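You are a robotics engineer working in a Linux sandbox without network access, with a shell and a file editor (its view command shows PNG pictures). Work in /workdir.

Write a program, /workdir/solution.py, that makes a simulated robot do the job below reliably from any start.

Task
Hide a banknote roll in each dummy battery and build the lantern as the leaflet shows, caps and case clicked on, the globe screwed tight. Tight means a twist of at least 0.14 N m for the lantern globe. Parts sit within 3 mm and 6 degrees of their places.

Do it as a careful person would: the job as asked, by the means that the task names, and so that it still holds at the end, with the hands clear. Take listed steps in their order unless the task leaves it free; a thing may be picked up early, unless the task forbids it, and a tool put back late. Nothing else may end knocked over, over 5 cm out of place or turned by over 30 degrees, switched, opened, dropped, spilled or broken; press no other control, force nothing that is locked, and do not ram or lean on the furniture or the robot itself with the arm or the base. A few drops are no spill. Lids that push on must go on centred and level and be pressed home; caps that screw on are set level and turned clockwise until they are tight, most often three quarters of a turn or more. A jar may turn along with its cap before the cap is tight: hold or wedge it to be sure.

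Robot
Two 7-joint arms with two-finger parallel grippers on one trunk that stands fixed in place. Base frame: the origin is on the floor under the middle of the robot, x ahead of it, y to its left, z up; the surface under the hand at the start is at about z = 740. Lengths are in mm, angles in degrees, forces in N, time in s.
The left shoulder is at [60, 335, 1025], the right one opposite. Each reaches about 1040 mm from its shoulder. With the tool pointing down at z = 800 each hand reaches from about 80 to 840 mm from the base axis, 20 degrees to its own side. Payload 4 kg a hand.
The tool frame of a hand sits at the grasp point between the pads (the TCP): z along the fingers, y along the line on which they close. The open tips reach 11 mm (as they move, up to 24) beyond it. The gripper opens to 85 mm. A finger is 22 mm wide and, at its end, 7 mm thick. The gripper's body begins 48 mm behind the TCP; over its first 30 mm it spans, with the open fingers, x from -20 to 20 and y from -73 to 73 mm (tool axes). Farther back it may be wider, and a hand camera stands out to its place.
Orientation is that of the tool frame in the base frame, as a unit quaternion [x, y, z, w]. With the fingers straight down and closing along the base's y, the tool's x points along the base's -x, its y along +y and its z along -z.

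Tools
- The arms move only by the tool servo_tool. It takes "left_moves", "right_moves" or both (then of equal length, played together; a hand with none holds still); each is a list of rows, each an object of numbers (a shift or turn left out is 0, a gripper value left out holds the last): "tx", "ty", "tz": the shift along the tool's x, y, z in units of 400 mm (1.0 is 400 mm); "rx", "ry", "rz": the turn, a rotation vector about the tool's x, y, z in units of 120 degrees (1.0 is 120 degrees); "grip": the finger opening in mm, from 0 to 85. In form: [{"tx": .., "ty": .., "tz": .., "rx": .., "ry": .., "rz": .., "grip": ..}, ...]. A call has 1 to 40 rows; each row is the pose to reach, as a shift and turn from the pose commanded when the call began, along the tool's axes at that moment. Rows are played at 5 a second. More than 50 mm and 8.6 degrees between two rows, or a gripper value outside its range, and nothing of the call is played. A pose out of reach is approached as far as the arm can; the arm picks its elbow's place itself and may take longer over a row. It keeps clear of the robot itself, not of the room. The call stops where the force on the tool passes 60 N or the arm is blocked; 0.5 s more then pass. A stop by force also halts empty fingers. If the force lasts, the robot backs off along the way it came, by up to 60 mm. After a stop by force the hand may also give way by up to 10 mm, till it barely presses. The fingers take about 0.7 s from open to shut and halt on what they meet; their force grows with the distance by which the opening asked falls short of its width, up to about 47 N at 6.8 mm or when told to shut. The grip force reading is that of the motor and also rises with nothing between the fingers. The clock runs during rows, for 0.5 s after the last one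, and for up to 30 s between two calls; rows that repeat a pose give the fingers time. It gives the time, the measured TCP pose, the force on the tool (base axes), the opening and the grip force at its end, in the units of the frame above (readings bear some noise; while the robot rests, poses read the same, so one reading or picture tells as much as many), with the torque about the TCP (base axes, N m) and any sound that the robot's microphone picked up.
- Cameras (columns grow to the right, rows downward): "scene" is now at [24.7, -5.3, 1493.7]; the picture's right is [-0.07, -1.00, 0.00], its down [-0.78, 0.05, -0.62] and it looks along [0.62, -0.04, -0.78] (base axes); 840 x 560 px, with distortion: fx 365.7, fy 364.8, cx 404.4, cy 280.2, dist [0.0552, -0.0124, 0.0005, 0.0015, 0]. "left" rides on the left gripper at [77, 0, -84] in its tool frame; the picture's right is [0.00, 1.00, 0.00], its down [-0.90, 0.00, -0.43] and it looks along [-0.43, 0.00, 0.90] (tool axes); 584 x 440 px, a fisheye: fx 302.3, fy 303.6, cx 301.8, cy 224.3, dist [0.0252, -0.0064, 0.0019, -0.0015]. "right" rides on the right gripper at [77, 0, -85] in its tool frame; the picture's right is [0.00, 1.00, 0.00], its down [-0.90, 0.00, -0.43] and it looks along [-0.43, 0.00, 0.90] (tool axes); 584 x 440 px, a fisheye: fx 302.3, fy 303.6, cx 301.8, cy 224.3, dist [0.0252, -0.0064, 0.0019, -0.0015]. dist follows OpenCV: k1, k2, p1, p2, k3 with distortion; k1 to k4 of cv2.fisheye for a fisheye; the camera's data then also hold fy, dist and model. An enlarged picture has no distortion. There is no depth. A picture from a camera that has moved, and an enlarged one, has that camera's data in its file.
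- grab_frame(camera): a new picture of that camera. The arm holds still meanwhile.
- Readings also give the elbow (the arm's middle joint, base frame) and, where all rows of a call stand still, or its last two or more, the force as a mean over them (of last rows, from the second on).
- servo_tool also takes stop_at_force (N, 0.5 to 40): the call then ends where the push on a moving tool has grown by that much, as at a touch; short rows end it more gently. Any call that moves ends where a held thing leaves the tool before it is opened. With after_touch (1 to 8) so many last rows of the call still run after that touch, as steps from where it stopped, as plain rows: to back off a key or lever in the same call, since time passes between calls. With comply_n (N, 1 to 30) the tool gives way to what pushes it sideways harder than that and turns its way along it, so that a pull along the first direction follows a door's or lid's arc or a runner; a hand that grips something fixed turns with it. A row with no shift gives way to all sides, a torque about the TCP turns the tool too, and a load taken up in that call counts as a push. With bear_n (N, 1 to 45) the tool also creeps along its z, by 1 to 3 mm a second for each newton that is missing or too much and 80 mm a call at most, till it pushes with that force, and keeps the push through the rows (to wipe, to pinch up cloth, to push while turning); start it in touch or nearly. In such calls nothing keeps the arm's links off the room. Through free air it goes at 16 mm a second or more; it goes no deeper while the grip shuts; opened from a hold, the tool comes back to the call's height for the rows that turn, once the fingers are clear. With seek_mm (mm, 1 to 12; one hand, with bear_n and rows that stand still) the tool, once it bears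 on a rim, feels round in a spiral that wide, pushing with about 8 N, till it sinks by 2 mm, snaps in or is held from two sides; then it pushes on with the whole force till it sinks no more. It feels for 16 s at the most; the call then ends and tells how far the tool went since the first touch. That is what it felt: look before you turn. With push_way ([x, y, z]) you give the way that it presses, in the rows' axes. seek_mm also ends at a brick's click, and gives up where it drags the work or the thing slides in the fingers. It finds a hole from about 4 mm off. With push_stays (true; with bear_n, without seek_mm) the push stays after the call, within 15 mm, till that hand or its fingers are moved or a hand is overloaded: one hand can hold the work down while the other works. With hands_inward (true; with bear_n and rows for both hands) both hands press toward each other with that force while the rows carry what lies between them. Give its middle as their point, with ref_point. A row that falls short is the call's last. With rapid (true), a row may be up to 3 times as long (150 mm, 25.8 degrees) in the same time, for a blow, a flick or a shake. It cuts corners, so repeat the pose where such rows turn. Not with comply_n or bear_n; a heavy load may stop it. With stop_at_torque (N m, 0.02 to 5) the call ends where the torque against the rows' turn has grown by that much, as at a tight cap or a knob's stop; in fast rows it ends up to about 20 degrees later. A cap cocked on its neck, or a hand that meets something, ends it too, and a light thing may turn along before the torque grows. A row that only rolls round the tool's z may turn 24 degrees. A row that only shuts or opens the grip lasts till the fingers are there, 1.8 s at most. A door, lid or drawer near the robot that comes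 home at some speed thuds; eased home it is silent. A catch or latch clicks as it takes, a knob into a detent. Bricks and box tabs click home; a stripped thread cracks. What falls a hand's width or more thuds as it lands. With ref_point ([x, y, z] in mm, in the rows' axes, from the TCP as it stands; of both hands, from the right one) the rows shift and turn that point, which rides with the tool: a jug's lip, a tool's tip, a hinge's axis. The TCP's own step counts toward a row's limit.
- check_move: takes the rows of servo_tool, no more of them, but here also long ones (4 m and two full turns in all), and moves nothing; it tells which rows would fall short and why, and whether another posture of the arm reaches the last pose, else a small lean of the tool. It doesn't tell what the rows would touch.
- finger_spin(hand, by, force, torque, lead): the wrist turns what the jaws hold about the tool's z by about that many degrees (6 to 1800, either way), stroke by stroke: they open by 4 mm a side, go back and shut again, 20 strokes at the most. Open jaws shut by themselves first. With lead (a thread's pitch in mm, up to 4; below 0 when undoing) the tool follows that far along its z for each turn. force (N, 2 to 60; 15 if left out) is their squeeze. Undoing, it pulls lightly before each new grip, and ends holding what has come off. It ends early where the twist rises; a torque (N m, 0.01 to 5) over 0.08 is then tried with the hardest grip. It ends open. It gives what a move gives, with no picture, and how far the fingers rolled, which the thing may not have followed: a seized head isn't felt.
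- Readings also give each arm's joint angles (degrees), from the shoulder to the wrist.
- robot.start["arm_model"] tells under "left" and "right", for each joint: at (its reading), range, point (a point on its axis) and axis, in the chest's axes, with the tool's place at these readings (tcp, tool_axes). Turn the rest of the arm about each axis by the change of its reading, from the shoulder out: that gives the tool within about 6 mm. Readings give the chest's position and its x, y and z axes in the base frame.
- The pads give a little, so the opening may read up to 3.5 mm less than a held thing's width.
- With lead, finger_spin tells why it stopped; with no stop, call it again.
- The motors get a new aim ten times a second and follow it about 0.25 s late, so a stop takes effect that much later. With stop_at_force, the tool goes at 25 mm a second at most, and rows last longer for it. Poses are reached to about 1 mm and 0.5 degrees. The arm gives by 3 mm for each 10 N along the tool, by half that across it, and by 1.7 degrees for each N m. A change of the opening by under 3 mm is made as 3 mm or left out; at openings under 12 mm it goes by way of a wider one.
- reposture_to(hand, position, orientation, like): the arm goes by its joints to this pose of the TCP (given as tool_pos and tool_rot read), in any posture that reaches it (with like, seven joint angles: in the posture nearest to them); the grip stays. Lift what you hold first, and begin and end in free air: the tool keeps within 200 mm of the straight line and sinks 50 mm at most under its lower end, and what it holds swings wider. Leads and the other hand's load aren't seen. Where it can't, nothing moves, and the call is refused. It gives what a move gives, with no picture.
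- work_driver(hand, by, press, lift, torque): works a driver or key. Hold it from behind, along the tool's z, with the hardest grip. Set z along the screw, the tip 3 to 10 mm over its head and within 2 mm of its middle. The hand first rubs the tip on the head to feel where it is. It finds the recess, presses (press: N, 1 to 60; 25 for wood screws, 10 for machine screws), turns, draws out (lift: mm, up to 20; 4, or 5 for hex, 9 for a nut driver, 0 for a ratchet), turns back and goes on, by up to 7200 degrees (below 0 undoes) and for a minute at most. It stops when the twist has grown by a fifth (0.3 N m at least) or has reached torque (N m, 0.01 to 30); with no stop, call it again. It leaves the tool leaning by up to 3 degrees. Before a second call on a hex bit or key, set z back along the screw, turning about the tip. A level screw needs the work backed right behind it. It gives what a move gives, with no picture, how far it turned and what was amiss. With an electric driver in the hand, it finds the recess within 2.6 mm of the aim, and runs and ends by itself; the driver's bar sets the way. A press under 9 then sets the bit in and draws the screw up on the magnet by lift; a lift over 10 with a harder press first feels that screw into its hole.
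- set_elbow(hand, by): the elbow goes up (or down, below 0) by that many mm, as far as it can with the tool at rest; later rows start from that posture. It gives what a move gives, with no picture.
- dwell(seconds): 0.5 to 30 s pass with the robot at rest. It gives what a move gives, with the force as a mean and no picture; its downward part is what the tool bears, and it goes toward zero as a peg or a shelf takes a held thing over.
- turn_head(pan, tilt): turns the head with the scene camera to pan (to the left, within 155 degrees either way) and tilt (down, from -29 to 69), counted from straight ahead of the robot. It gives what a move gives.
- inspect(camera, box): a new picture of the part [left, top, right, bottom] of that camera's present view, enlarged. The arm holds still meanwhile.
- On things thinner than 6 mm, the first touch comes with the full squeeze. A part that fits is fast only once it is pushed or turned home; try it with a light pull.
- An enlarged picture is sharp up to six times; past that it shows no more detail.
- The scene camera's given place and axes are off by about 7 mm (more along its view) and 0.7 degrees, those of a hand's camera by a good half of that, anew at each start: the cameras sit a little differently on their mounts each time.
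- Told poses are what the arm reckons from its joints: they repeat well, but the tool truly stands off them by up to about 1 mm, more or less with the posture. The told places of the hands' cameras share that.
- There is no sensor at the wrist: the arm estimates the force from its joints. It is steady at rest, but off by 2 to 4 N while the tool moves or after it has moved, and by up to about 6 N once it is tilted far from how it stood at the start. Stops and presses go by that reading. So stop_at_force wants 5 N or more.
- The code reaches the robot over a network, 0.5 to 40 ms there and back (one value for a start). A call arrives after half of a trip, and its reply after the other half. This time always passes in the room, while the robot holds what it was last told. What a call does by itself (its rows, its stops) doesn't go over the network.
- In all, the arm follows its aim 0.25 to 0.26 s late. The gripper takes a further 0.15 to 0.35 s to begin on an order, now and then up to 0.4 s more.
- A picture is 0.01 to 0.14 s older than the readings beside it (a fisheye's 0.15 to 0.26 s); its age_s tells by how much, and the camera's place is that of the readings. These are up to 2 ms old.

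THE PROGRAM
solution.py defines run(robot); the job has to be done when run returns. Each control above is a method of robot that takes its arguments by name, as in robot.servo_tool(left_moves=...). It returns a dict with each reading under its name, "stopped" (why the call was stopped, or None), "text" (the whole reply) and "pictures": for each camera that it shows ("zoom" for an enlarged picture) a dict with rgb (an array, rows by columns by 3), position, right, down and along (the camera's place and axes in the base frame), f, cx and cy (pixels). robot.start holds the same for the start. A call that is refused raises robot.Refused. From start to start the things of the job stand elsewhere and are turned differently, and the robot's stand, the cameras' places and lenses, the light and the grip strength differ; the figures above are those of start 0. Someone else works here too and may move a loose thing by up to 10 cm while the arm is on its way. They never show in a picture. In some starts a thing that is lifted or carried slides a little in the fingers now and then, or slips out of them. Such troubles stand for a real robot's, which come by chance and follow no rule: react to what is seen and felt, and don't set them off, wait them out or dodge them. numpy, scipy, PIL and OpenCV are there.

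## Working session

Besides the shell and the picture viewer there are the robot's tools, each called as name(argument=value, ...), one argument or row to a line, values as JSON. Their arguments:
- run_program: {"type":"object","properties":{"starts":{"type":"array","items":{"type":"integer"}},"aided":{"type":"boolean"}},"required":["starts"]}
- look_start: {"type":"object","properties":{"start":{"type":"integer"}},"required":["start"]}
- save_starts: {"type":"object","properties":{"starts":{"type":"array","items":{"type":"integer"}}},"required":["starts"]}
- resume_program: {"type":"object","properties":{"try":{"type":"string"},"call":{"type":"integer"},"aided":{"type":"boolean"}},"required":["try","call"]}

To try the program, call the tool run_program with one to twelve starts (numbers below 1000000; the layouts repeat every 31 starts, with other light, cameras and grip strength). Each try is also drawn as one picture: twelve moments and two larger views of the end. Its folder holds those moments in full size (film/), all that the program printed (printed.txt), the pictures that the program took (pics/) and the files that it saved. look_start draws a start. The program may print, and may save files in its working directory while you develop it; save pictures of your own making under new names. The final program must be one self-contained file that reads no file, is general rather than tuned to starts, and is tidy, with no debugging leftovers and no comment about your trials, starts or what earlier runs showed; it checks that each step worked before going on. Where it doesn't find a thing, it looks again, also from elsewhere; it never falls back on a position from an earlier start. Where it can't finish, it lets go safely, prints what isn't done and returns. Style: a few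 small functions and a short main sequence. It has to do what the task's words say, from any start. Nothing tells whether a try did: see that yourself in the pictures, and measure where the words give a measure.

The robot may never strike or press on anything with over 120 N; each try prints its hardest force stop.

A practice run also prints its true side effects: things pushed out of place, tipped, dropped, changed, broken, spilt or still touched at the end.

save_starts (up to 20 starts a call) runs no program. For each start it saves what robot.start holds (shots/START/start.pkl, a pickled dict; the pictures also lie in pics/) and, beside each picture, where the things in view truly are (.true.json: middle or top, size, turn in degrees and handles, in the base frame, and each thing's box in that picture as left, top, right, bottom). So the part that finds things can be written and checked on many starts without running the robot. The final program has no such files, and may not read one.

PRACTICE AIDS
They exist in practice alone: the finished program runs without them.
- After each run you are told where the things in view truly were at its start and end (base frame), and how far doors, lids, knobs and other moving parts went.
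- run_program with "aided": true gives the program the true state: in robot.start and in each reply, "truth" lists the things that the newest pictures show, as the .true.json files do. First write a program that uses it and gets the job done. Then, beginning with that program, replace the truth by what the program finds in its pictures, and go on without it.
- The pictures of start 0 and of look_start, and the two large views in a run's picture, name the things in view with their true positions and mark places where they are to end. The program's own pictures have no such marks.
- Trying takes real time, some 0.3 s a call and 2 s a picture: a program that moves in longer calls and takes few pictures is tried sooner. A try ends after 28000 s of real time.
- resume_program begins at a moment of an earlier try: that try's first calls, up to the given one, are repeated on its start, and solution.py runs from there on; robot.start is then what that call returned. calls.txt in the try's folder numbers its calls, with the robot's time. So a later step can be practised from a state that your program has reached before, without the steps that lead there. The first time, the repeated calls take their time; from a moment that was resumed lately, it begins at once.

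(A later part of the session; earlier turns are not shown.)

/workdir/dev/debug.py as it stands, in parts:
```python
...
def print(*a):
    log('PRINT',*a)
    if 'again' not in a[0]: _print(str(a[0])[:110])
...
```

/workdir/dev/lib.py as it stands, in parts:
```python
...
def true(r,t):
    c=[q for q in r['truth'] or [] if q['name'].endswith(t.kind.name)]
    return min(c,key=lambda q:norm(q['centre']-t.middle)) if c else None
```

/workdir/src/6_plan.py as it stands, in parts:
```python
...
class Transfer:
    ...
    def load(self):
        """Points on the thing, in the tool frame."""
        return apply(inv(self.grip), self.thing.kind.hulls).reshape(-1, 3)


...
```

```bash
cd /workdir && cat src/6_plan.py src/7_cell.py src/8_job.py
```

```text
# ---------------------------------------------------------------- planning

def tip_reach(opening):
    """How far the fingertips stand out beyond the grasp point."""
    return np.sqrt(57.15 ** 2 - (opening / 2 - 5.2) ** 2) - 32.8


@lru_cache
def hand_points(shut, opening):
    """Points that fill the hand and the space that its fingers sweep, in the tool frame."""
    tip, half = tip_reach(shut), opening / 2
    boxes = [((-11, 11), (shut / 2, half + 7.5), (tip - 38, tip)), ((-11, 11), (half, half + 14), (tip - 38, tip - 7)),
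             ((-20, 20), (half, half + 31), (-78, tip - 38)), ((-38, 38), (0, 60), (-78, -48)),
             ((38, 97), (0, 25), (-110, -68)), ((-68, -38), (0, 25), (-120, -75)),
             ((-48, 48), (0, 48), (-200, -78)), ((-58, 58), (0, 58), (-360, -200))]
    points = np.vstack([list(product(*(np.linspace(*span, 6) for span in box))) for box in boxes])
    return np.vstack([points, points * [1, -1, 1]])


class Relief:
    """The heights of all that is on the table: as they are, and widened by growing margins."""
    MARGINS = 2, 6, 12, 24

    def __init__(self, bench, leaflet, things):
        board = [outline(0, 0, *BOARD_SIZE[::-1])] + [outline(8, 19, y=ring) for ring in (125, 200)]
        slope = [outline(2 * back + 16, 0, 300, 100) + [96 + back, 0, 0] for back in range(0, 132, 4)]
        solids = [*apply(bench @ BOARD, board), *apply(leaflet, slope)]
        solids += [hull for thing in things for hull in apply(thing.pose, thing.kind.hulls)]
        self.heights = np.full((700, 600), bench[2, 3] + TABLE, np.float32)
        for solid in sorted(solids, key=lambda solid: solid[:, 2].max()):
            cv2.fillConvexPoly(self.heights, cv2.convexHull(self.cells(solid)), solid[:, 2].max())
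        self.widened = np.stack([cv2.dilate(self.heights, self.disc(margin)) for margin in self.MARGINS])

    @staticmethod
    def cells(points):
        return (np.asarray(points)[..., :2] / 2 + [0.5, 350.5]).clip(0, [599, 699]).astype(np.int32)

    @staticmethod
    def disc(radius):
        return cv2.getStructuringElement(cv2.MORPH_ELLIPSE, (radius + 1, radius + 1))

    def clearance(self, points):
        """For each margin, how far the points could sink."""
        columns, rows = self.cells(points).T
        return (points[:, 2] - self.widened[:, rows, columns]).min(axis=1)

    def above(self, pose, points):
        """The pose, raised as far as is needed to keep points in its frame clear of everything."""
        return shift(z=max(0, 14 - self.clearance(apply(pose, points))[2])) @ pose

    def arch(self, arm, poses, points):
        """Corners of a way through the poses: straight up, level over everything, straight down."""
        height = max(pose[2, 3] + 20 - self.clearance(apply(pose, points))[-1] for pose in arm.route(poses, 15))
        return [poses[0], *(shift(z=max(0, height - pose[2, 3])) @ pose for pose in poses), poses[-1]]

    def free_spots(self):
        """Level places with room around them."""
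        disc = self.disc(70)
        level = cv2.dilate(self.heights, disc) == cv2.erode(self.heights, disc)
        places = list(product(range(380, 600, 60), range(-240, 241, 80)))
        return [shift(*place, self.heights[row, column])
                for place, (column, row) in zip(places, self.cells(places)) if level[row, column]]

    def cost(self, arm, pose, points):
        """How awkward it is to put a hand there; infinite if it cannot go there."""
        gaps = self.clearance(apply(pose, points))
        if gaps[0] < 1:
            return np.inf
        crossing = max(0, -arm.side * apply(pose, [0, 0, -arm.HAND])[1] / 200)
        return (gaps[1:] < 1) @ [1.5, 0.5, 0.1] + crossing ** 2 + 2 * (1 + pose[2, 2] + pose[2, 1] ** 2) + arm.strain(pose)


@dataclass(eq=False)
class Transfer:
    """A way to take a thing and put it somewhere."""
    arm: Arm
    thing: Thing
    hold: Hold
    grip: np.ndarray         # the tool in the thing's frame
    goal: np.ndarray
    cost: float

    @property
    def load(self):
        """Points on the thing, in the tool frame."""
        return apply(inv(self.grip), self.thing.kind.hulls).reshape(-1, 3)


def grips(kind, hold):
    for side, slant in product(hold.sides, hold.slants):
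        height = hold.low + np.abs([np.cos(np.radians(slant)), np.sin(np.radians(slant))]) @ [hold.past, 11]
        height = height if abs(slant) <= 90 else hold.reverse
        yield shift(z=height) @ downward(side, slant) @ shift(z=hold.past - tip_reach(hold.width))


def easiest_transfer(arms, relief, thing, hold, goals):
    taking, leaving = hand_points(hold.width, hold.opening), hand_points(hold.width, hold.width + 10)
    picks = [(relief.cost(arm, thing.pose @ grip, taking), arm, grip) for grip in grips(thing.kind, hold) for arm in arms]
    options = [Transfer(arm, thing, hold, grip, goal, cost + relief.cost(arm, goal @ grip, leaving))
               for cost, arm, grip in sorted(picks, key=lambda pick: pick[0])[:60] if cost < np.inf for goal in goals]
    return min((option for option in options if option.cost < np.inf), key=lambda option: option.cost, default=None)


def plan(arms, relief, thing, seat):
    """A transfer into the seat; failing that, one that stands the thing up or lays it where it is easier to take."""
    kind = thing.kind
    spots = sorted(relief.free_spots(), key=lambda spot: norm(spot[:2, 3] - [450, thing.middle[1] / 2]))[:5]
    seated = [seat @ turn(z=angle) for angle in kind.headings]
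    standing = [spot @ turn(z=angle) for spot in spots for angle in range(0, 360, 30)]
    lying = [spot @ turn(z=way) @ kind.lying @ turn(z=angle) for spot in spots for way in (-70, 70) for angle in kind.headings]
    for hold, goals in (kind.fitting, seated), (kind.turning, standing), (kind.turning, lying):
        if transfer := easiest_transfer(arms, relief, thing, hold, goals):
            return transfer
    raise Setback(f"no hand can get at the {kind.name}")


# ---------------------------------------------------------------- the workplace

BARE_HAND = hand_points(0, 85)


class Workplace:
    """The robot and what it knows of the table."""

    def __init__(self, robot):
        self.robot = robot
        self.arms = [Arm(robot, "left"), Arm(robot, "right")]
        self.scene = self.bench = self.leaflet = self.held = None
        self.built, self.loose = [], []

    @property
    def fixed(self):
        return [Thing(JIG, self.bench), Thing(SOCKETS, self.bench)] + self.built

    def relief(self):
        return Relief(self.bench, self.leaflet, self.fixed + self.loose)

    def open_seats(self, step):
        seats = [self.bench @ shift(0, place, step.home) for place in step.places]
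        taken = [thing.pose for thing in self.built if thing.kind is step.kind]
        return [seat for seat in seats if not any(np.allclose(seat, pose) for pose in taken)]

    def travel(self, arm, goal):
        """Takes a hand over everything to the goal, or as near above it as is clear."""
        self.park(but=arm)
        relief, points = self.relief(), np.vstack([BARE_HAND, self.held.load] if self.held else [BARE_HAND])
        start, goal = arm.pose, relief.above(goal, points)
        middle = shift(520, 100 * arm.side, 900)
        for via in [[]] + [[middle @ downward(arm.yaw(pose))] for pose in (goal, start, arm.home)]:
            path = arm.route(relief.arch(arm, [start, *via, goal], points))
            if arm.can_follow(path):
                break
        else:
            high = [shift(z=max(0, 1030 - pose[2, 3])) @ pose for pose in (start, goal)]
            arm.move(high[0])
            arm.reposture(high[1])
            path = arm.route([high[1], goal])
        if not (arm.follow(path) and arm.move(goal)) or gap(arm.pose, goal)[0] > 6:
            raise Setback(arm.reply["stopped"] or "a hand fell short of its goal")

    def park(self, but=None):
        for arm in self.arms:
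            if arm is not but and gap(arm.pose, arm.home)[0] > 20:
                self.travel(arm, arm.home)

    def easiest(self, choices):
        """The hand and the list of poses, out of the choices, that it reaches most easily."""
        relief = self.relief()
        options = [(sum(relief.cost(arm, relief.above(pose, BARE_HAND), BARE_HAND) for pose in poses), arm, poses)
                   for arm in self.arms for poses in choices]
        cost, arm, poses = min(options, key=lambda option: option[0])
        if cost == np.inf:
            raise Setback("a place is out of reach")
        return arm, poses

    def view_from(self, arm, pose, point, radius):
        self.travel(arm, pose)
        return arm.camera.shoot(point, radius)

    def close_views(self, point, radius, offsets=((45, -75, 125), (-25, 0, 115), (45, 75, 125))):
        """Views of a point by a hand's camera, with the point at each of the offsets in the tool frame."""
        arm, poses = self.easiest([[shift(*point) @ downward(yaw, lean) @ inv(shift(*offset)) for offset in offsets]
                                   for yaw in range(0, 360, 30) for lean in (-25, 0, 15, 35)])
        arm.grip(85)
        return [self.view_from(arm, pose, point, radius) for pose in poses]


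def take_bearings(place):
    """Finds the board, the leaflet and the jig, and calibrates the cameras on them."""
    for arm in place.arms:
        arm.move(arm.home)
        arm.reposture(arm.home)
    place.robot.turn_head(pan=0, tilt=55)
    scene = place.scene = Camera(place.robot, "scene")
    height = WORKTOP[2] + BOARD[2, 3] - TABLE
    scene.balance(scene.shoot(WORKTOP, (600, 300, 0)))
    view = scene.shoot(find_board(scene.shoot(WORKTOP, (600, 300, 0)), height)[:3, 3], (370, 200, 0))
    seen = find_board(view, height)
    leaflet = inv(seen) @ find_leaflet(view, seen)
    place.bench = placed(view.cast(view.project(seen[:3, 3]), WORKTOP[2] - TABLE), seen)
    place.leaflet = place.bench @ leaflet
    left, right = (calibrate_hand(place, arm) for arm in place.arms)
    place.bench = shift(*(left + right)[:3, 3] / 2) @ turn(z=heading(left + right))
    place.leaflet = place.bench @ leaflet
    scene.error = inv(view.pose) @ place.bench @ inv(seen) @ view.pose


def calibrate_hand(place, arm):
    """Calibrates a hand's camera on the jig; gives the pose of the bench."""
    stands = [(-80, 0, (40, 0, 100)), (-40, 0, (30, 70, 200)), (0, 25, (45, 0, 120)), (30, 0, (0, -70, 120)),
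              (60, 10, (45, 0, 200)), (100, 0, (40, 0, 100))]
    poses = [place.bench @ downward(arm.middle_yaw + yaw * arm.side, lean) @ inv(shift(*offset))
             for yaw, lean, offset in stands]
    poses = [pose for pose in poses if arm.strain(pose) < np.inf]
    arm.camera.balance(place.view_from(arm, poses[0], place.bench[:3, 3], 120))
    views = [place.view_from(arm, pose, place.bench[:3, 3], 105) for pose in poses]
    arm.camera.error, bench = calibrate(views, place.bench)
    return bench


def overviews(place):
    """Views of the table: by the head, then by the hands from above."""
    place.park()
    yield place.scene.shoot(apply(place.bench, [-40, 0, 0]), (370, 200, 0))
    yield place.scene.shoot(WORKTOP, (600, 300, 0))
    for aside, ahead in product((0, 230, -230), (40, -170)):
        yield from place.close_views(apply(place.bench, [ahead, aside, 0]), 190, [(20, 0, 230)])


def find(place, kind):
    """Looks over the table for the loose parts, and gives the exact pose of one of this kind."""
    kinds = [step.kind for step in STEPS[::-1] for _ in place.open_seats(step)]
    for count, view in enumerate(overviews(place)):
        if count == 0:
            place.loose = spot(kinds, view.without(place.fixed), place.bench)
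        else:
            place.loose = [thing for thing in place.loose if thing.kind is not kind]
            place.loose += spot([kind] * kinds.count(kind), view.without(place.fixed + place.loose), place.bench)
        for guess in sorted(place.loose, key=lambda thing: gap(thing.pose, place.bench)[0]):
            if guess.kind is kind and (thing := locate(place, guess)):
                place.loose.remove(guess)
                return thing
    raise Setback(f"the {kind.name} is nowhere to be seen")


def locate(place, guess):
    """The exact pose of a part that was spotted, or None if it is not there."""
    others = place.fixed + [thing for thing in place.loose if thing is not guess]
    for _ in range(3):
        views = [view.without(others) for view in place.close_views(guess.middle, guess.kind.reach + 25)]
        thing = measure(guess.kind, views, guess.middle, place.bench)
        if agreement(thing, views) < 0.3:
            return None
        if norm(thing.middle - guess.middle) < 15:
            return thing
        guess = thing


# ---------------------------------------------------------------- handling

def pick(place, transfer):
    arm, thing, hold = transfer.arm, transfer.thing, transfer.hold
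    tool = thing.pose @ transfer.grip
    place.loose.append(thing)
    arm.grip(hold.opening)
    view = place.view_from(arm, tool, thing.middle, thing.kind.reach + 15)
    now = refine(thing, [view], [2, 2, 0, 0, 0, 0])
    if agreement(now, [view]) < 0.25 or gap(now.pose, thing.pose)[0] > 4:
        raise Setback(f"the {thing.kind.name} has moved")
    if not (arm.move(tool, 8, stop_at_force=8) and arm.move(tool)):
        raise Setback(f"the fingers met something on their way to the {thing.kind.name}")
    arm.grip(hold.width - (5 if thing.kind is ROLL else 10))
    if abs(arm.reading("grip_width") - hold.width) > 3:
        raise Setback(f"the fingers missed the {thing.kind.name}")
    place.loose.remove(thing)
    place.held = transfer


def carry(place, transfer):
    """Brings the held part over its goal, allowing for how it has shifted between the fingers."""
    arm, kind = transfer.arm, transfer.thing.kind
    for _ in range(3):
        place.travel(arm, transfer.goal @ transfer.grip)
        if abs(arm.reading("grip_width") - transfer.hold.width) > 3.5:
            raise Setback(f"the {kind.name} has slipped out")
        expected = Thing(kind, arm.pose @ inv(transfer.grip))
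        view = arm.camera.shoot(expected.middle, kind.reach + 15)
        seen = refine(expected, [view], [2, 0, 3, 0, 5, 0], arm.pose)
        place.note("in hand", expected, seen, view)
        break


def lower(transfer):
    """Lowers the held part until it rests, feeling for the opening if need be; True if it got to its goal."""
    arm, tool = transfer.arm, transfer.goal @ transfer.grip
    arm.move(shift(z=-5) @ tool, 3, stop_at_force=7)
    if arm.pose[2, 3] - tool[2, 3] > 1.5:
        arm.push(10)
    if arm.pose[2, 3] - tool[2, 3] > 4:
        arm.push(15, seek_mm=5)
    return arm.pose[2, 3] - tool[2, 3] < 4


def release(place):
    transfer, place.held = place.held, None
    place.loose.append(Thing(transfer.thing.kind, transfer.arm.pose @ inv(transfer.grip)))
    transfer.arm.grip(transfer.hold.width + 10)


def set_down(place, transfer):
    for _ in range(3):
        carry(place, transfer)
        if lower(transfer):
            return release(place)
    raise Setback(f"the {transfer.thing.kind.name} does not go in")


def let_go(place):
    """Puts down what a hand still holds and takes the hands out of the way."""
    if transfer := place.held:
        arm = transfer.arm
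        if arm.reading("grip_width") > transfer.hold.width - 3.5:
            with suppress(Setback, place.robot.Refused):
                spots = [placed(spot[:3, 3] + 30 * UP, arm.pose) for spot in place.relief().free_spots()]
                place.travel(arm, min(spots, key=arm.strain, default=arm.pose))
            arm.move(shift(z=WORKTOP[2] - arm.pose[2, 3]) @ arm.pose, 4, stop_at_force=7)
        release(place)
    for arm in place.arms:
        arm.grip(min(85, arm.reading("grip_width") + 10))
        if gap(arm.pose, arm.home)[0] > 20:
            arm.move(shift(z=80) @ arm.pose)


# ---------------------------------------------------------------- fastening

def come_down(place, seat, height, opening, headings, beyond=0):
    """Lowers fingertips to a height over a seat; gives the hand and the pose that it aimed for."""
    arm, (tool,) = place.easiest([[seat @ shift(z=height + tip_reach(opening)) @ downward(yaw)] for yaw in headings])
    place.travel(arm, tool)
    arm.grip(opening)
    arm.move(shift(z=-beyond) @ tool, 3, stop_at_force=7)
    return arm, tool


def press_home(place, step, seat):
    """Presses the part as far as is needed, and feels by its height that it is home."""
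    arm, tool = come_down(place, seat, step.shoulder, step.spread, step.kind.headings, beyond=12)
    for force in 20, 35, 45, 45, None:
        proud = arm.pose[2, 3] - tool[2, 3]
        place.note("proud", proud)
        if abs(proud) < 2.5 and (any(arm.clicked for arm in place.arms) or not step.clicks):
            return arm.move(shift(z=10) @ arm.pose)
        if force is None or step.kind is GLOBE or not -2.5 < proud < step.loose + 4:
            raise Setback(f"the {step.kind.name} is not home")
        arm.push(force)


def screw_tight(place, seat):
    hold = GLOBE.fitting
    arm, tool = come_down(place, seat, hold.low + 10, hold.opening, range(0, 360, 30))
    if gap(arm.pose, tool)[0] > 4:
        raise Setback("the fingers met something on their way to the globe")
    for _ in range(4):
        arm.call("finger_spin", hand=arm.name, by=720, force=20, torque=TWIST, lead=3)
        if "rose to the torque" in arm.reply["text"]:
            return
    raise Setback("the globe does not get tight")


def install(place, step):
    """Takes one part a stage further; True once it is home."""
    thing = find(place, step.kind)
    seat = min(place.open_seats(step), key=lambda seat: gap(seat, thing.pose)[0])
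    resting = shift(z=step.loose) @ seat
    if gap(thing.pose, seat)[0] < step.loose + 3 and tilt(thing.pose) < 6:
        place.loose.append(thing)
    else:
        transfer = plan(place.arms, place.relief(), thing, resting)
        pick(place, transfer)
        for arm in place.arms:
            arm.clicked = False
        set_down(place, transfer)
        if transfer.hold is not step.kind.fitting:
            return
    if step.kind is GLOBE:
        screw_tight(place, seat)
    press_home(place, step, seat)
    place.loose.pop()
    place.built.append(Thing(step.kind, seat))


def do_step(place, step):
    for _ in range(8 * len(step.places)):
        try:
            install(place, step)
        except (Setback, place.robot.Refused) as setback:
            print(f"Trying again: {setback}.")
            let_go(place)
        if not place.open_seats(step):
            return
    raise Setback("too many attempts failed")


def run(robot):
    place, to_do = Workplace(robot), list(STEPS)
    try:
        take_bearings(place)
        while to_do:
            do_step(place, to_do[0])
            to_do.pop(0)
        place.park()
        print("The lantern is built.")
    except (Setback, robot.Refused) as setback:
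        let_go(place)
        print(f"Stopped: {setback}. Not fitted: {', '.join(step.kind.name for step in to_do) or 'nothing'}.")
```

```bash
cd /workdir && cat dev/debug.py dev/lib.py dev/ts.py dev/sum.sh; ls runs | tail -20
```

```text
# ======== development instrumentation
import pickle, time as _time, traceback
np.set_printoptions(precision=1, suppress=True, linewidth=200)
LOG=[]; REC=[]; G={}
def log(*a):
    t=max(x.reply['time'] for x in G['place'].arms) if 'place' in G else 0
    LOG.append('%4.0f '%t+' '.join('%.2f'%x if isinstance(x,float) else str(x) for x in a))
_print=print
def print(*a):
    log('PRINT',*a)
    if 'again' not in a[0]: _print(str(a[0])[:110])
def pack(v): return dict(jpg=cv2.imencode('.jpg',v.image[...,2::-1].clip(0,255).astype(np.uint8),[1,97])[1],alpha=cv2.imencode('.png',np.uint8(v.image[...,3]*255))[1],lens=v.lens,pose=v.pose)
def tr(t):
    c=[q for q in G.get('truth',[]) if q['name'].endswith(t.kind.name)]
    return min(c,key=lambda q:norm(q['centre']-t.middle)) if c else None
def vs(t):
    q=tr(t); return '%s tilt %.0f'%(t.middle,tilt(t.pose))+(' ERR %s/%d y%d'%(t.middle-q['centre'],q['tilt'],q['yaw']) if q else '')
def rec(tag,views,things,**kw): REC.append(dict(tag=tag,line=len(LOG),views=[pack(v) for v in views],things=[(t.kind.name,t.pose) for t in things],truth=G.get('truth'),bench=G['place'].bench,**kw))
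class Spy:
    def __init__(s,r): s.r=r; s.start=r.start; s.Refused=r.Refused; s.n=0
    def __getattr__(s,k):
        def f(**kw):
            s.n+=1; r=getattr(s.r,k)(**kw)
            if r.get('pictures') and 'truth' in r: G['truth']=r['truth']
            x=[l[:130] for l in r['text'].split('\n') if not l.startswith(('left_','right_','chest','head','time','left joints','right joints')) and 'as was asked' not in l]
            if k in('servo_tool','finger_spin','reposture_to') and (x or k!='servo_tool' or 'bear_n' in kw) or k=='check_move' and 'fall short' in r['text']: log('   #%d'%s.n,k,kw.get('bear_n',''),*x[:3])
            return r
        return f
def wrap(name,after):
    f=globals()[name]
    def g(*a,**k):
        r=f(*a,**k); after(r,*a,**k); return r
    globals()[name]=g
wrap('spot',lambda r,kinds,view,bench:(log('spot #%d'%G['place'].robot.n,len(r),'of',len(kinds),[t.kind.name+vs(t) for t in r if tr(t) and norm(tr(t)['centre']-t.middle)>13]),rec('spot',[view],r,kinds=[k.name for k in kinds])))
wrap('measure',lambda r,kind,views,place,bench:(log(' measure',kind.name,vs(r),'h%.0f'%heading(r.pose),'agree',float(agreement(r,views))),rec('measure',views,[r],place=place)))
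wrap('calibrate',lambda r,views,bench:(log('cal',len(views),r[0][:3,3],rotvec(r[0]),r[1][:3,3],float(heading(r[1]))),rec('cal',views,[])))
wrap('plan',lambda r,*a:log(' plan',r.arm.name,'fit' if r.hold is r.thing.kind.fitting else 'turn','slant %.0f'%(180-tilt(r.grip)),'yaw %.0f>%.0f'%(r.arm.yaw(r.thing.pose@r.grip),r.arm.yaw(r.goal@r.grip)),float(r.cost),r.goal[:3,3],'tilt %.0f'%tilt(r.goal)))
wrap('lower',lambda r,t,*a:log('  lower',r,(t.arm.pose@inv(t.grip)-t.goal)[:3,3],t.arm.reading('ft_force'),t.arm.reading('grip_width')))
def _note(s,what,*a):
    if what=='in hand':
        e,t,v=a; T=s.held.arm.pose; log('  in hand',apply(inv(T),t.middle)-apply(inv(T),e.middle),'rot %.1f'%(rotvec(t.pose@inv(e.pose))@T[:3,1]),float(agreement(t,[v])),*(['TRUE',apply(inv(T),tr(t)['centre'])-apply(inv(T),e.middle),tr(t)['tilt']] if tr(t) else [])); rec('hand',[v],[e,t],tool=T)
    else: log('  ',what,*a)
Workplace.note=_note
def _picked(r,place,t):
    v=t.arm.camera.shoot(t.thing.middle,t.thing.kind.reach+15); rec('grasp',[v],[Thing(t.thing.kind,t.arm.pose@inv(t.grip))],tool=t.arm.pose)
wrap('pick',_picked)
_init=Workplace.__init__
def _i(s,r): _init(s,r); G['place']=s
Workplace.__init__=_i
_run=run
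def run(robot):
    t0=_time.process_time()
    try: _run(Spy(robot))
    except Exception: log(traceback.format_exc()); _print(traceback.format_exc()[-500:])
    log('cpu',_time.process_time()-t0); open('log.txt','w').write('\n'.join(LOG)+'\n'); pickle.dump(REC,open('R.pkl','wb'))
import glob,pickle,time,sys
for f in sorted(glob.glob('/workdir/src/*.py')): exec(compile(open(f).read(),f,'exec'))
np.set_printoptions(precision=2,suppress=True,linewidth=170)
PAL=np.array([[0,0,0],[255,255,255],[70,70,70],[0,200,0],[255,220,0],[255,100,255],[200,100,0],[0,0,255],[150,30,30]],np.uint8)
def overlay(view,things,size=None):
    im=(255*(view.image[...,:3]/255).clip(0,1)**.7).astype(np.uint8).copy()
    for t in things:
        d=view.draw(t); e=(d!=np.roll(d,1,0))|(d!=np.roll(d,1,1)); e&=(np.indices(e.shape).sum(0)//3%2==0); im[e]=(0,255,255)
    return im if size is None else cv2.resize(im,(size,size))
def classes(view):
    v=view.votes.copy(); v=v.clip(-1,1)/WEIGHTS.clip(0,1)[:,None,None]; v[BRASS]-=.01; v[STEEL]=-1; return PAL[v.argmax(0)]
def sheet(ims,cols,name='/workdir/pics/m.png'):
    rows=[np.hstack(ims[i:i+cols]) for i in range(0,len(ims),cols)]; W=max(r.shape[1] for r in rows)
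    cv2.imwrite(name,np.vstack([np.pad(r,((0,0),(0,W-r.shape[1]),(0,0))) for r in rows])[...,::-1])
KIND={'battery':BATTERY,'roll':ROLL,'cap':CAP,'case':CASE,'globe':GLOBE}
KN={k.name:k for k in KIND.values()}
def unpack(d): return View(np.dstack([cv2.imdecode(d['jpg'],1)[...,::-1],cv2.imdecode(d['alpha'],0)/255]).astype(np.float32),d['lens'],d['pose'])
def load(run,tag=None,kind=None):
    for f in sorted(glob.glob(f'/workdir/runs/{run}/R.pkl')):
        for r in pickle.load(open(f,'rb')):
            if tag in(None,r['tag']) and (kind is None or r['things'][0][0].endswith(kind)):
                r['run']=f.split('/')[-2]; r['T']=[Thing(KN[n],p) for n,p in r['things']]; yield r
def views(r): return [unpack(d) for d in r['views']]
def true(r,t):
    c=[q for q in r['truth'] or [] if q['name'].endswith(t.kind.name)]
    return min(c,key=lambda q:norm(q['centre']-t.middle)) if c else None
exec(open('/workdir/dev/lib.py').read())
class C(Camera):
    def __init__(s): s.gains=np.ones(3)
def mk(z,c,corr=np.eye(4)):
    return View(np.insert(cv2.imdecode(z['rgb'],1)*c.gains,3,1,axis=2).astype(np.float32),np.array([[z['f'],0,z['cx']],[0,z['f'],z['cy']],[0,0,1]]),told_pose(z)@corr)
if __name__=='__main__':
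  ims=[]
  for f in sorted(glob.glob('runs/01[12]*/D.pkl')):
    pics,th,D=pickle.load(open(f,'rb')); c=C(); c.balance(mk(D[0],c)); v=mk(D[1],c)
    B=shift(*[t for t in th if 'board' in t['name']][0]['centre'])@inv(BOARD); b=find_board(v,748); print(f,(b-B)[:3,3],heading(b))
    v=mk(D[1],c,inv(v.pose)@B@inv(b)@v.pose); t0=time.time(); L=find_leaflet(v,B); print('leaflet',(L-B)[0,3],heading(L))
    T=spot([CASE,GLOBE,ROLL,ROLL,CAP,CAP,BATTERY,BATTERY],v.without([Thing(JIG,B),Thing(SOCKETS,B)]),B); print(' %.1fs'%(time.time()-t0))
    cams={};corr={}
    for h in('left','right'):
        Z=[z for z in D if z['tag']=='jig' and z['cam']==h]; cams[h]=C(); cams[h].balance(mk(Z[0],cams[h]))
        corr[h],j=calibrate([mk(z,cams[h]) for z in Z],B@shift(3,-4)); print(h,corr[h][:3,3],rotvec(corr[h]),(j-B)[:3,3],'%.2f'%heading(j))
    for t in T:
        tr=min([q for q in D[0]['truth'] if q['name'].endswith(t.kind.name)],key=lambda q:norm(q['centre']-t.middle))
        print('  ',t.kind.name[-4:],(t.middle-tr['centre']).round(0),'%d %.2f'%(tilt(t.pose),agreement(t,[v])),end='')
        Z=[z for z in D if z['tag'] in KIND and norm(z['at']-t.middle)<20]
        if len(Z)==2:
            V=[mk(z,cams[z['cam']],corr[z['cam']]) for z in Z]; m=measure(t.kind,V,t.middle,B)
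            print(' |',(m.middle-tr['centre']).round(1),'%d/%d %.2f'%(tilt(m.pose),tr['tilt'],agreement(m,V)),end='')
        print()
for d in runs/$1_start*; do echo "== $d $(tail -1 $d/log.txt)"; grep -h PRINT $d/log.txt | cut -c12-130 | grep -v 'is built' | sed 's/Trying again: //' | uniq -c; done
012_start8
013_start0
014_start0
015_start0
016_start0
017_start0
018_start0
019_start0
019_start1
019_start2
019_start3
019_start4
019_start5
019_start6
019_start7
020_start2
021_start6
022_start2
023_start2
024_start2
```

View /workdir/start0/pics/000_scene.png

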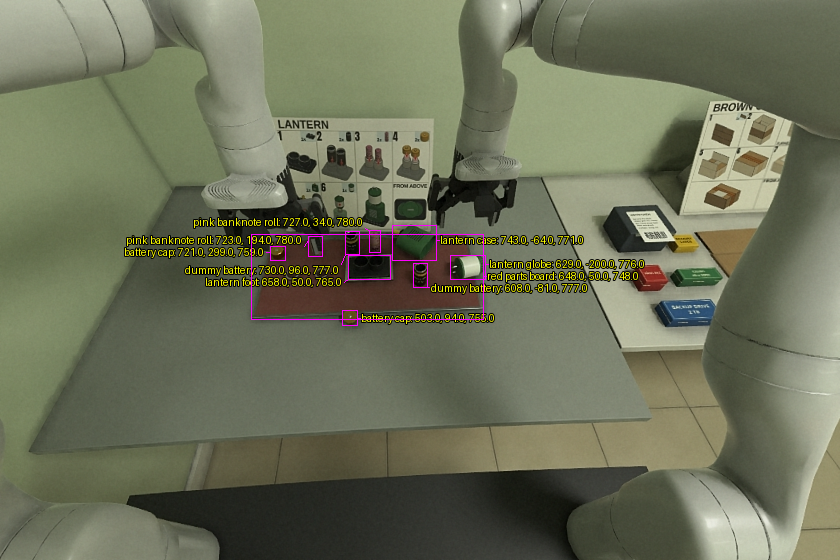

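```bash
cd /workdir && sh dev/sum.sh 019; grep -n "case\|globe\|plan" runs/019_start4/log.txt | tail -30 | cut -c1-200; cat /tmp/t.py
```

```text
== runs/019_start0 1909 cpu 280.70
      1 it found no way there; nothing moved.
      7 the globe is nowhere to be seen.
      1 Stopped: too many attempts failed. Not fitted: globe.
== runs/019_start1  637 cpu 104.18
      8 no hand can get at the case.
      1 Stopped: too many attempts failed. Not fitted: case, globe.
== runs/019_start2  834 cpu 111.69
      1 stopped in row 6 (right hand): the held thing left the tool; the commanded pose is now the measured one.
      1 the case does not go in.
      1 stopped in row 29 (left hand): the arm was blocked (upper arm on something outside); the commanded pose i
      1 stopped in row 10 (right hand): the held thing left the tool; the commanded pose is now the measured one.
      1 stopped in row 5 (right hand): the held thing left the tool; the commanded pose is now the measured one.
      1 Stopped: too many attempts failed. Not fitted: case, globe.
== runs/019_start3 1013 cpu 120.41
      1 the battery has moved.
      3 the globe has moved.
      1 the globe does not go in.
== runs/019_start4  721 cpu 73.03
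== runs/019_start5  937 cpu 111.44
== runs/019_start6  813 cpu 122.51
      1 stopped in row 10 (left hand): the held thing left the tool; the commanded pose is now the measured one.
      1 stopped in row 8 (right hand): the held thing left the tool; the commanded pose is now the measured one.
      1 stopped in row 12 (right hand): the held thing left the tool; the commanded pose is now the measured one.
      4 no hand can get at the case.
      1 Stopped: too many attempts failed. Not fitted: case, globe.
== runs/019_start7 2785 cpu 342.45
      7 the globe is nowhere to be seen.
      1 Stopped: too many attempts failed. Not fitted: globe.
7:  98  plan left fit slant 0 yaw 112>135 0.02 [607.9  20.  760.3] tilt 0
13: 148  plan left fit slant 0 yaw 156>90 0.15 [608.  -19.2 760.3] tilt 0
19: 211  plan left fit slant 10 yaw 142>135 0.07 [607.9  20.  772.3] tilt 0
25: 261  plan left fit slant 0 yaw 139>105 0.13 [608.  -19.2 772.3] tilt 0
31: 318  plan left fit slant 0 yaw 137>135 2.18 [607.9  20.  813.3] tilt 0
39: 371  plan left fit slant 0 yaw 156>120 2.13 [608.  -19.2 813.3] tilt 0
46: 428  measure case [ 669.6 -127.8  771.8] tilt 90 ERR [0.6 1.2 0.8]/90 y-23 h-113 agree 0.90
47: 428  plan right turn slant 60 yaw 247>150 1.57 [380.    0.  740.3] tilt 0
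51: 472  measure case [378.4  -0.  798.3] tilt 0 ERR [-0.6 -0.   0.3]/0 y-120 h149 agree 0.93
52: 472  plan right fit slant 0 yaw 239>270 0.67 [607.9   0.4 761.3] tilt 0
60: 537  measure globe [ 327.7 -147.5  768.9] tilt 90 ERR [-0.3  0.5  0.9]/88 y20 h-69 agree 0.89
61: 537  plan right turn slant 45 yaw 291>270 1.80 [ 560.  -160.   748.3] tilt 0
65: 579  measure globe [ 559.9 -156.9  791.8] tilt 0 ERR [-0.1  0.1  0.8]/0 y-19 h70 agree 0.95
66: 579  plan right fit slant 0 yaw 250>180 0.05 [607.9   0.4 848.3] tilt 0
exec(open('/workdir/dev/lib.py').read())
from multiprocessing import Pool
cv2.setNumThreads(1)
P=[];g=None
for r in load('019*'):
    if r['tag']=='grasp': g=r
    if r['tag']=='hand' and g: P.append((g,r)); g=None
def one(p):
    out=[];ims=[]
    for r in p:
        e=r['T'][0]; T=r['tool']; V=views(r); t=refine(e,V,[2,0,3,0,5,0],T); q=true(r,e)
        d=lambda m:(apply(inv(T),m)-apply(inv(T),e.middle))[::2]
        out.append(np.r_[d(t.middle),rotvec(t.pose@inv(e.pose))@T[:3,1],d(q['centre']),q['tilt']]); ims.append(overlay(V[0].crop(t.middle,t.kind.reach+8,260),[t]))
    return e.kind.name[-4:]+('T' if 180-tilt(inv(T)@e.pose)>35 else ''),np.array(out),ims
R=Pool(4).map(one,P); ims=[]
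for k in sorted({r[0] for r in R}):
    A=np.array([r[1] for r in R if r[0]==k]); A=A[np.abs(A[:,0,3])<5]; E=A[:,:,:3]-A[:,:,3:]*[1,1,0]; ok=A[:,1,5]<2
    print(k,len(A),'abs',E[:,1].mean(0),E[ok,1].std(0),'grasp',E[:,0].mean(0),E[:,0].std(0),'diff',(E[ok,1]-E[ok,0]).mean(0),(E[ok,1]-E[ok,0]).std(0))
    ims+=[r[2] for r in R if r[0]==k][1]
sheet(ims,5)
```

```bash
cd /workdir && cat truthtab.py; python3 - <<'E'
import json,glob
for s in range(20):
    f=glob.glob(f'shots/{s}/**/*scene*.true.json',recursive=True)
    if not f: print(s,'none'); continue
    T=json.load(open(f[0]))
    T=T if isinstance(T,list) else T.get('things',T)
    o=[]
    for t in T:
        if any(k in t['name'] for k in('case','globe','board')) and 'lantern' in t['name'] or 'parts board' in t['name']:
            o.append('%s %s y%d t%d'%(t['name'][-5:],[round(x) for x in t['centre']],t.get('yaw',0),t.get('tilt',0)))
    print(s,' | '.join(sorted(o)))
E
```

```text
import json,glob,sys,pickle
for s in sorted(int(p.split('/')[1]) for p in glob.glob('shots/*')):
    d={}
    for c in ['scene','left','right']:
        for t in json.load(open(f'shots/{s}/pics/000_{c}.true.json'))['things']:
            d[(t['name'],tuple(t['centre']))]=t
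    st=pickle.load(open(f'shots/{s}/start.pkl','rb'))
    print('---',s,st['left_tool_pos'],st['right_tool_pos'],st['chest position'],st['head pan, tilt'])
    for k in sorted(d):
        t=d[k];print('  ',t['name'],t['centre'],t['size'],t['yaw'],t['tilt'],t['foot_top_z'],{a:b for a,b in t.items() if a not in('name','centre','size','yaw','tilt','foot_top_z','box')} or '')
0  case [743, -64, 771] y143 t90 | board [648, 50, 748] y-90 t0 | globe [629, -200, 776] y-76 t88
1  case [717, -174, 771] y73 t90 | board [648, -50, 748] y-90 t0 | globe [523, -33, 775] y145 t90
2  case [555, -225, 771] y4 t90 | board [598, -100, 748] y-90 t0 | globe [487, -39, 776] y8 t88
3  case [625, -231, 771] y-18 t90 | board [598, -100, 748] y-90 t0 | globe [543, -348, 776] y-58 t88
4  case [669, -129, 771] y-23 t90 | board [598, 0, 748] y-90 t0 | globe [328, -148, 768] y20 t88
5  case [646, -292, 771] y6 t90 | board [598, -100, 748] y-90 t0 | globe [455, -82, 772] y139 t102
6  case [638, -163, 771] y112 t90 | board [648, -50, 748] y-90 t0 | globe [581, -284, 776] y8 t88
7  case [727, -257, 771] y-65 t90 | board [648, -50, 748] y-90 t0 | globe [532, -127, 775] y91 t85
8  case [655, -195, 771] y-170 t90 | board [598, 0, 748] y-90 t0 | globe [496, -224, 776] y43 t88
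9  case [631, -86, 771] y70 t90 | board [648, 50, 748] y-90 t0 | globe [546, -178, 776] y102 t88
10  case [632, -259, 771] y-18 t90 | board [598, -100, 748] y-90 t0 | globe [519, 14, 776] y151 t88
11  case [656, -188, 771] y85 t90 | board [598, 0, 748] y-90 t0 | globe [507, -97, 776] y-4 t88
12  case [566, -137, 771] y124 t90 | board [598, 50, 748] y-90 t0 | globe [486, 33, 776] y124 t88
13  case [587, -193, 771] y-121 t90 | board [598, 0, 748] y-90 t0 | globe [514, 62, 776] y11 t88
14  case [684, -77, 771] y-61 t90 | board [648, 50, 748] y-90 t0 | globe [604, -211, 776] y-2 t88
15  case [744, -223, 771] y33 t90 | board [648, -100, 748] y-90 t0 | globe [659, -354, 776] y-66 t88
16  case [631, -146, 771] y-34 t90 | board [598, 0, 748] y-90 t0 | globe [456, -163, 772] y-130 t102
17  case [733, -177, 771] y26 t90 | board [648, -50, 748] y-90 t0 | globe [556, -231, 776] y-173 t88
18  case [666, -198, 771] y-49 t90 | board [598, 0, 748] y-90 t0 | globe [544, -256, 776] y18 t88
19  case [674, -94, 771] y18 t90 | board [598, 50, 748] y-90 t0 | globe [550, -51, 776] y-10 t88
```

```bash
cd /workdir && grep -n -B12 -A14 "no way there" runs/019_start0/log.txt | cut -c1-220; echo; grep -n -A32 "measure case" runs/019_start6/log.txt | grep -v check_move | head -40 | cut -c1-200
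```

```text
46- 396    #299 servo_tool 20
47- 399    proud 0.20
48- 399    #301 servo_tool 35 heard: snap
49- 403    proud -0.90
50- 409 spot #307 2 of 2 []
51- 425  measure case [741.9 -64.9 771.7] tilt 90 ERR [-1.1 -0.9  0.7]/90 y143 h53 agree 0.90
52- 425  plan left turn slant 80 yaw 53>225 3.41 [380.    0.  740.2] tilt 0
53- 452    #333 check_move  left hand would fall short: row 3, 8, 9, 10, 11, 12, 13, 14, 15, 16, 17, 18, 19, 20, 21 (row 3: joint 4 at its end (1 is at the sh
54- 452    #334 check_move  left hand would fall short: row 3 (row 3: joint 4 at its end (1 is at the shoulder); short by 25.0 mm and 0.0 degrees; another pos
55- 452    #335 check_move  left hand would fall short: row 2, 16, 17, 18, 19, 20, 21, 22 (row 2: joint 4 at its end (1 is at the shoulder); short by 10.0 mm 
56- 452    #336 check_move  left hand would fall short: row 3 (row 3: joint 4 at its end (1 is at the shoulder); short by 25.0 mm and 0.0 degrees; another pos
57- 452    #337 servo_tool  left hand out of reach, approached as far as the arm can: row 4 (row 4: joint 4 at its end (1 is at the shoulder); short by 36.0 m
58: 454 PRINT Trying again: it found no way there; nothing moved.
59- 473 spot #350 2 of 2 []
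60- 486  measure case [ 420.1 -272.5  763.7] tilt 90 ERR [-0.9 -0.5 -0.3]/90 y144 h54 agree 0.88
61- 486  plan left turn slant 40 yaw 54>210 1.66 [380.  -80.  740.2] tilt 0
62- 513   in hand [-2.8 -0.   1.1] rot 2.7 0.89 TRUE [-1.3  0.8 -0.5] 0
63- 516   lower True [-0.4  0.  -1. ] [1.1, -1.0, 1.6] 32.00
64- 522 spot #385 2 of 2 ['globe[ 415.  -150.6  768.8] tilt 90 ERR [-218.    48.4   -7.2]/88 y2']
65- 536  measure case [378.8 -81.4 798.2] tilt 0 ERR [-0.2 -0.4  0.2]/0 y-60 h30 agree 0.80
66- 536  plan left fit slant 0 yaw 120>90 2.33 [657.7  49.9 761.2] tilt 0
67- 562   in hand [-2.3  0.   2.9] rot 1.6 0.99 TRUE [ 0.7 -0.2  0.5] 0
68- 569   lower True [ 0.9 -0.1  1.1] [-0.9, 0.4, 2.7] 46.80
69- 581    proud 1.40
70- 581    #422 servo_tool 20
71- 584    proud 1.30
72- 584    #424 servo_tool 35

60: 541  measure case [ 637.5 -161.7  770.6] tilt 90 ERR [-0.5  1.3 -0.4]/90 y112 h22 agree 0.87
61- 541  plan right turn slant 90 yaw 202>285 3.29 [ 440.  -160.   739.1] tilt 0
62- 562   in hand [-6.7  0.  16.4] rot 12.2 0.45 TRUE [-0.6  0.4 -0.6] 0
63- 565    #403 servo_tool 10
64- 568   lower True [-0.7 -0.5  1.7] [-0.7, 0.2, 4.8] 31.40
65- 576 spot #409 2 of 2 ['globe[ 424.7 -211.1  767.7] tilt 90 ERR [-154.3   59.9   -8.3]/88 y93']
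66: 590  measure case [ 439.  -161.4  797.1] tilt 0 ERR [-1.  -0.4 -0.9]/0 y180 h90 agree 0.75
67- 590  plan right turn slant 0 yaw 225>225 0.08 [440.    0.  739.1] tilt 0
68- 605    #433 servo_tool  stopped in row 8 (right hand): the held thing left the tool; the commanded pose is now the measured one
69- 607 PRINT Trying again: stopped in row 8 (right hand): the held thing left the tool; the commanded pose is now the measured one.
70- 616 spot #441 1 of 2 ['globe[ 369.8 -205.7  767.7] tilt 90 ERR [-209.2   65.3   -8.3]/88 y93']
71- 616 spot #442 1 of 1 []
72: 632  measure case [ 287.4 -215.3  762.6] tilt 90 ERR [-0.6 -1.3 -1.4]/90 y45 h135 agree 0.77
73- 632  plan left turn slant 70 yaw 135>210 2.17 [380.    0.  739.1] tilt 0
74- 660   in hand [-1.8 -0.   2.3] rot 0.4 0.92 TRUE [-1.4 -0.2 -0.3] 0
75- 663   lower True [-1.2 -0.4 -0. ] [-0.1, 0.6, -0.3] 31.40
76- 669 spot #477 2 of 2 ['globe[412.3 -59.5 767.7] tilt 90 ERR [-166.7  211.5   -8.3]/88 y93']
77: 684  measure case [379.8   0.1 797.1] tilt 0 ERR [-0.2  0.1 -0.9]/0 y120 h31 agree 0.78
78- 684  plan right fit slant 0 yaw 301>270 2.41 [657.2 -49.3 760.1] tilt 0
79- 698    #501 servo_tool  stopped in row 12 (right hand): the held thing left the tool; the commanded pose is now the measured one
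80- 700 PRINT Trying again: stopped in row 12 (right hand): the held thing left the tool; the commanded pose is now the measured one.
81- 710 spot #509 2 of 2 ['globe[ 454.5 -102.3  767.7] tilt 90 ERR [-124.5  168.7   -8.3]/88 y93']
82: 725  measure case [426.8 -52.8 762.6] tilt 90 ERR [-0.2  0.2 -1.4]/90 y115 h-155 agree 0.77
83- 725 PRINT Trying again: no hand can get at the case.
84- 737 spot #529 2 of 2 ['globe[ 454.5 -102.3  767.7] tilt 90 ERR [-124.5  168.7   -8.3]/88 y93']
85: 752  measure case [426.4 -53.1 762.6] tilt 90 ERR [-0.6 -0.1 -1.4]/90 y115 h-155 agree 0.78
86- 752 PRINT Trying again: no hand can get at the case.
87- 763 spot #549 2 of 2 ['globe[ 455.7 -103.1  767.7] tilt 90 ERR [-123.3  167.9   -8.3]/88 y93']
88: 778  measure case [426.5 -53.1 762.6] tilt 90 ERR [-0.5 -0.1 -1.4]/90 y115 h-155 agree 0.77
89- 778 PRINT Trying again: no hand can get at the case.
90- 790 spot #569 2 of 2 ['globe[ 454.3 -102.2  767.7] tilt 90 ERR [-124.7  168.8   -8.3]/88 y93']
91: 804  measure case [426.6 -53.1 762.6] tilt 90 ERR [-0.4 -0.1 -1.4]/90 y115 h-155 agree 0.77
92- 804 PRINT Trying again: no hand can get at the case.
93- 813 PRINT Stopped: too many attempts failed. Not fitted: case, globe.
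94- 813 cpu 122.51
```

```bash
cd /workdir && sed -i 's/\[150,30,30\]\],np.uint8/[150,30,30],[200,200,200]],np.uint8/' dev/lib.py && python3 - <<'E'
import pickle
s=pickle.load(open('shots/0/start.pkl','rb'))
m=s['arm_model']['left']
print(m if len(str(m))<1500 else str(m)[:1500])
print([k for k in s])
E
grep -h "would fall short" runs/019*/log.txt | sed 's/.*(row [0-9]*: //' | cut -c1-40 | sed 's/[0-9.]* mm.*//' | sort | uniq -c; grep -c reposture runs/019*/log.txt; cat runs/019_start6/printed.txt | tail -5; ls runs/019_start6
```

```text
{'at': [3.89, 16.25, -28.63, 84.28, 7.82, 81.41, 147.24], 'range': [[-175.0, 175.0], [-126.0, 126.0], [-175.0, 175.0], [2.0, 145.0], [-175.0, 175.0], [-117.0, 117.0], [-175.0, 175.0]], 'point': [[60.0, 330.0, -128.4], [60.4, 335.4, 0.0], [119.5, 337.7, 202.0], [175.0, 328.4, 404.8], [345.1, 211.6, 374.7], [433.1, 154.8, 358.9], [433.1, 154.7, 191.4]], 'axis': [[0.0, 0.0, -1.0], [0.0678, 0.9977, 0.0], [0.2792, -0.019, 0.9601], [0.5185, 0.8445, -0.1341], [0.832, -0.5344, -0.1488], [0.5405, 0.8414, 0.0004], [0.0007, 0.0001, -1.0]], 'slides': [False, False, False, False, False, False, False], 'tcp': [433.2, 154.7, 49.4], 'tool_axes': [[-1.0, -0.0008, -0.0007], [-0.0008, 1.0, 0.0001], [0.0007, 0.0001, -1.0]]}
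['stopped', 'text', 'time', 'left_tool_pos', 'left_tool_rot', 'left_ft_force', 'left_ft_torque', 'left_grip_width', 'left_grip_force', 'left_joint angles', 'left_elbow', 'right_tool_pos', 'right_tool_rot', 'right_ft_force', 'right_ft_torque', 'right_grip_width', 'right_grip_force', 'right_joint angles', 'right_elbow', 'chest position', 'chest axes', 'head pan, tilt', 'pictures', 'arm_model']
      1 joint 4 at its end (1 is at the sh
      3 joint 4 at its end (1 is at the shoulder
runs/019_start0/log.txt:2
runs/019_start1/log.txt:2
runs/019_start2/log.txt:2
runs/019_start3/log.txt:2
runs/019_start4/log.txt:2
runs/019_start5/log.txt:2
runs/019_start6/log.txt:2
runs/019_start7/log.txt:2
Stopped: too many attempts failed. Not fitted: case, globe.
R.pkl
calls.txt
film
film.png
log.txt
pics
printed.txt
solution.py
```

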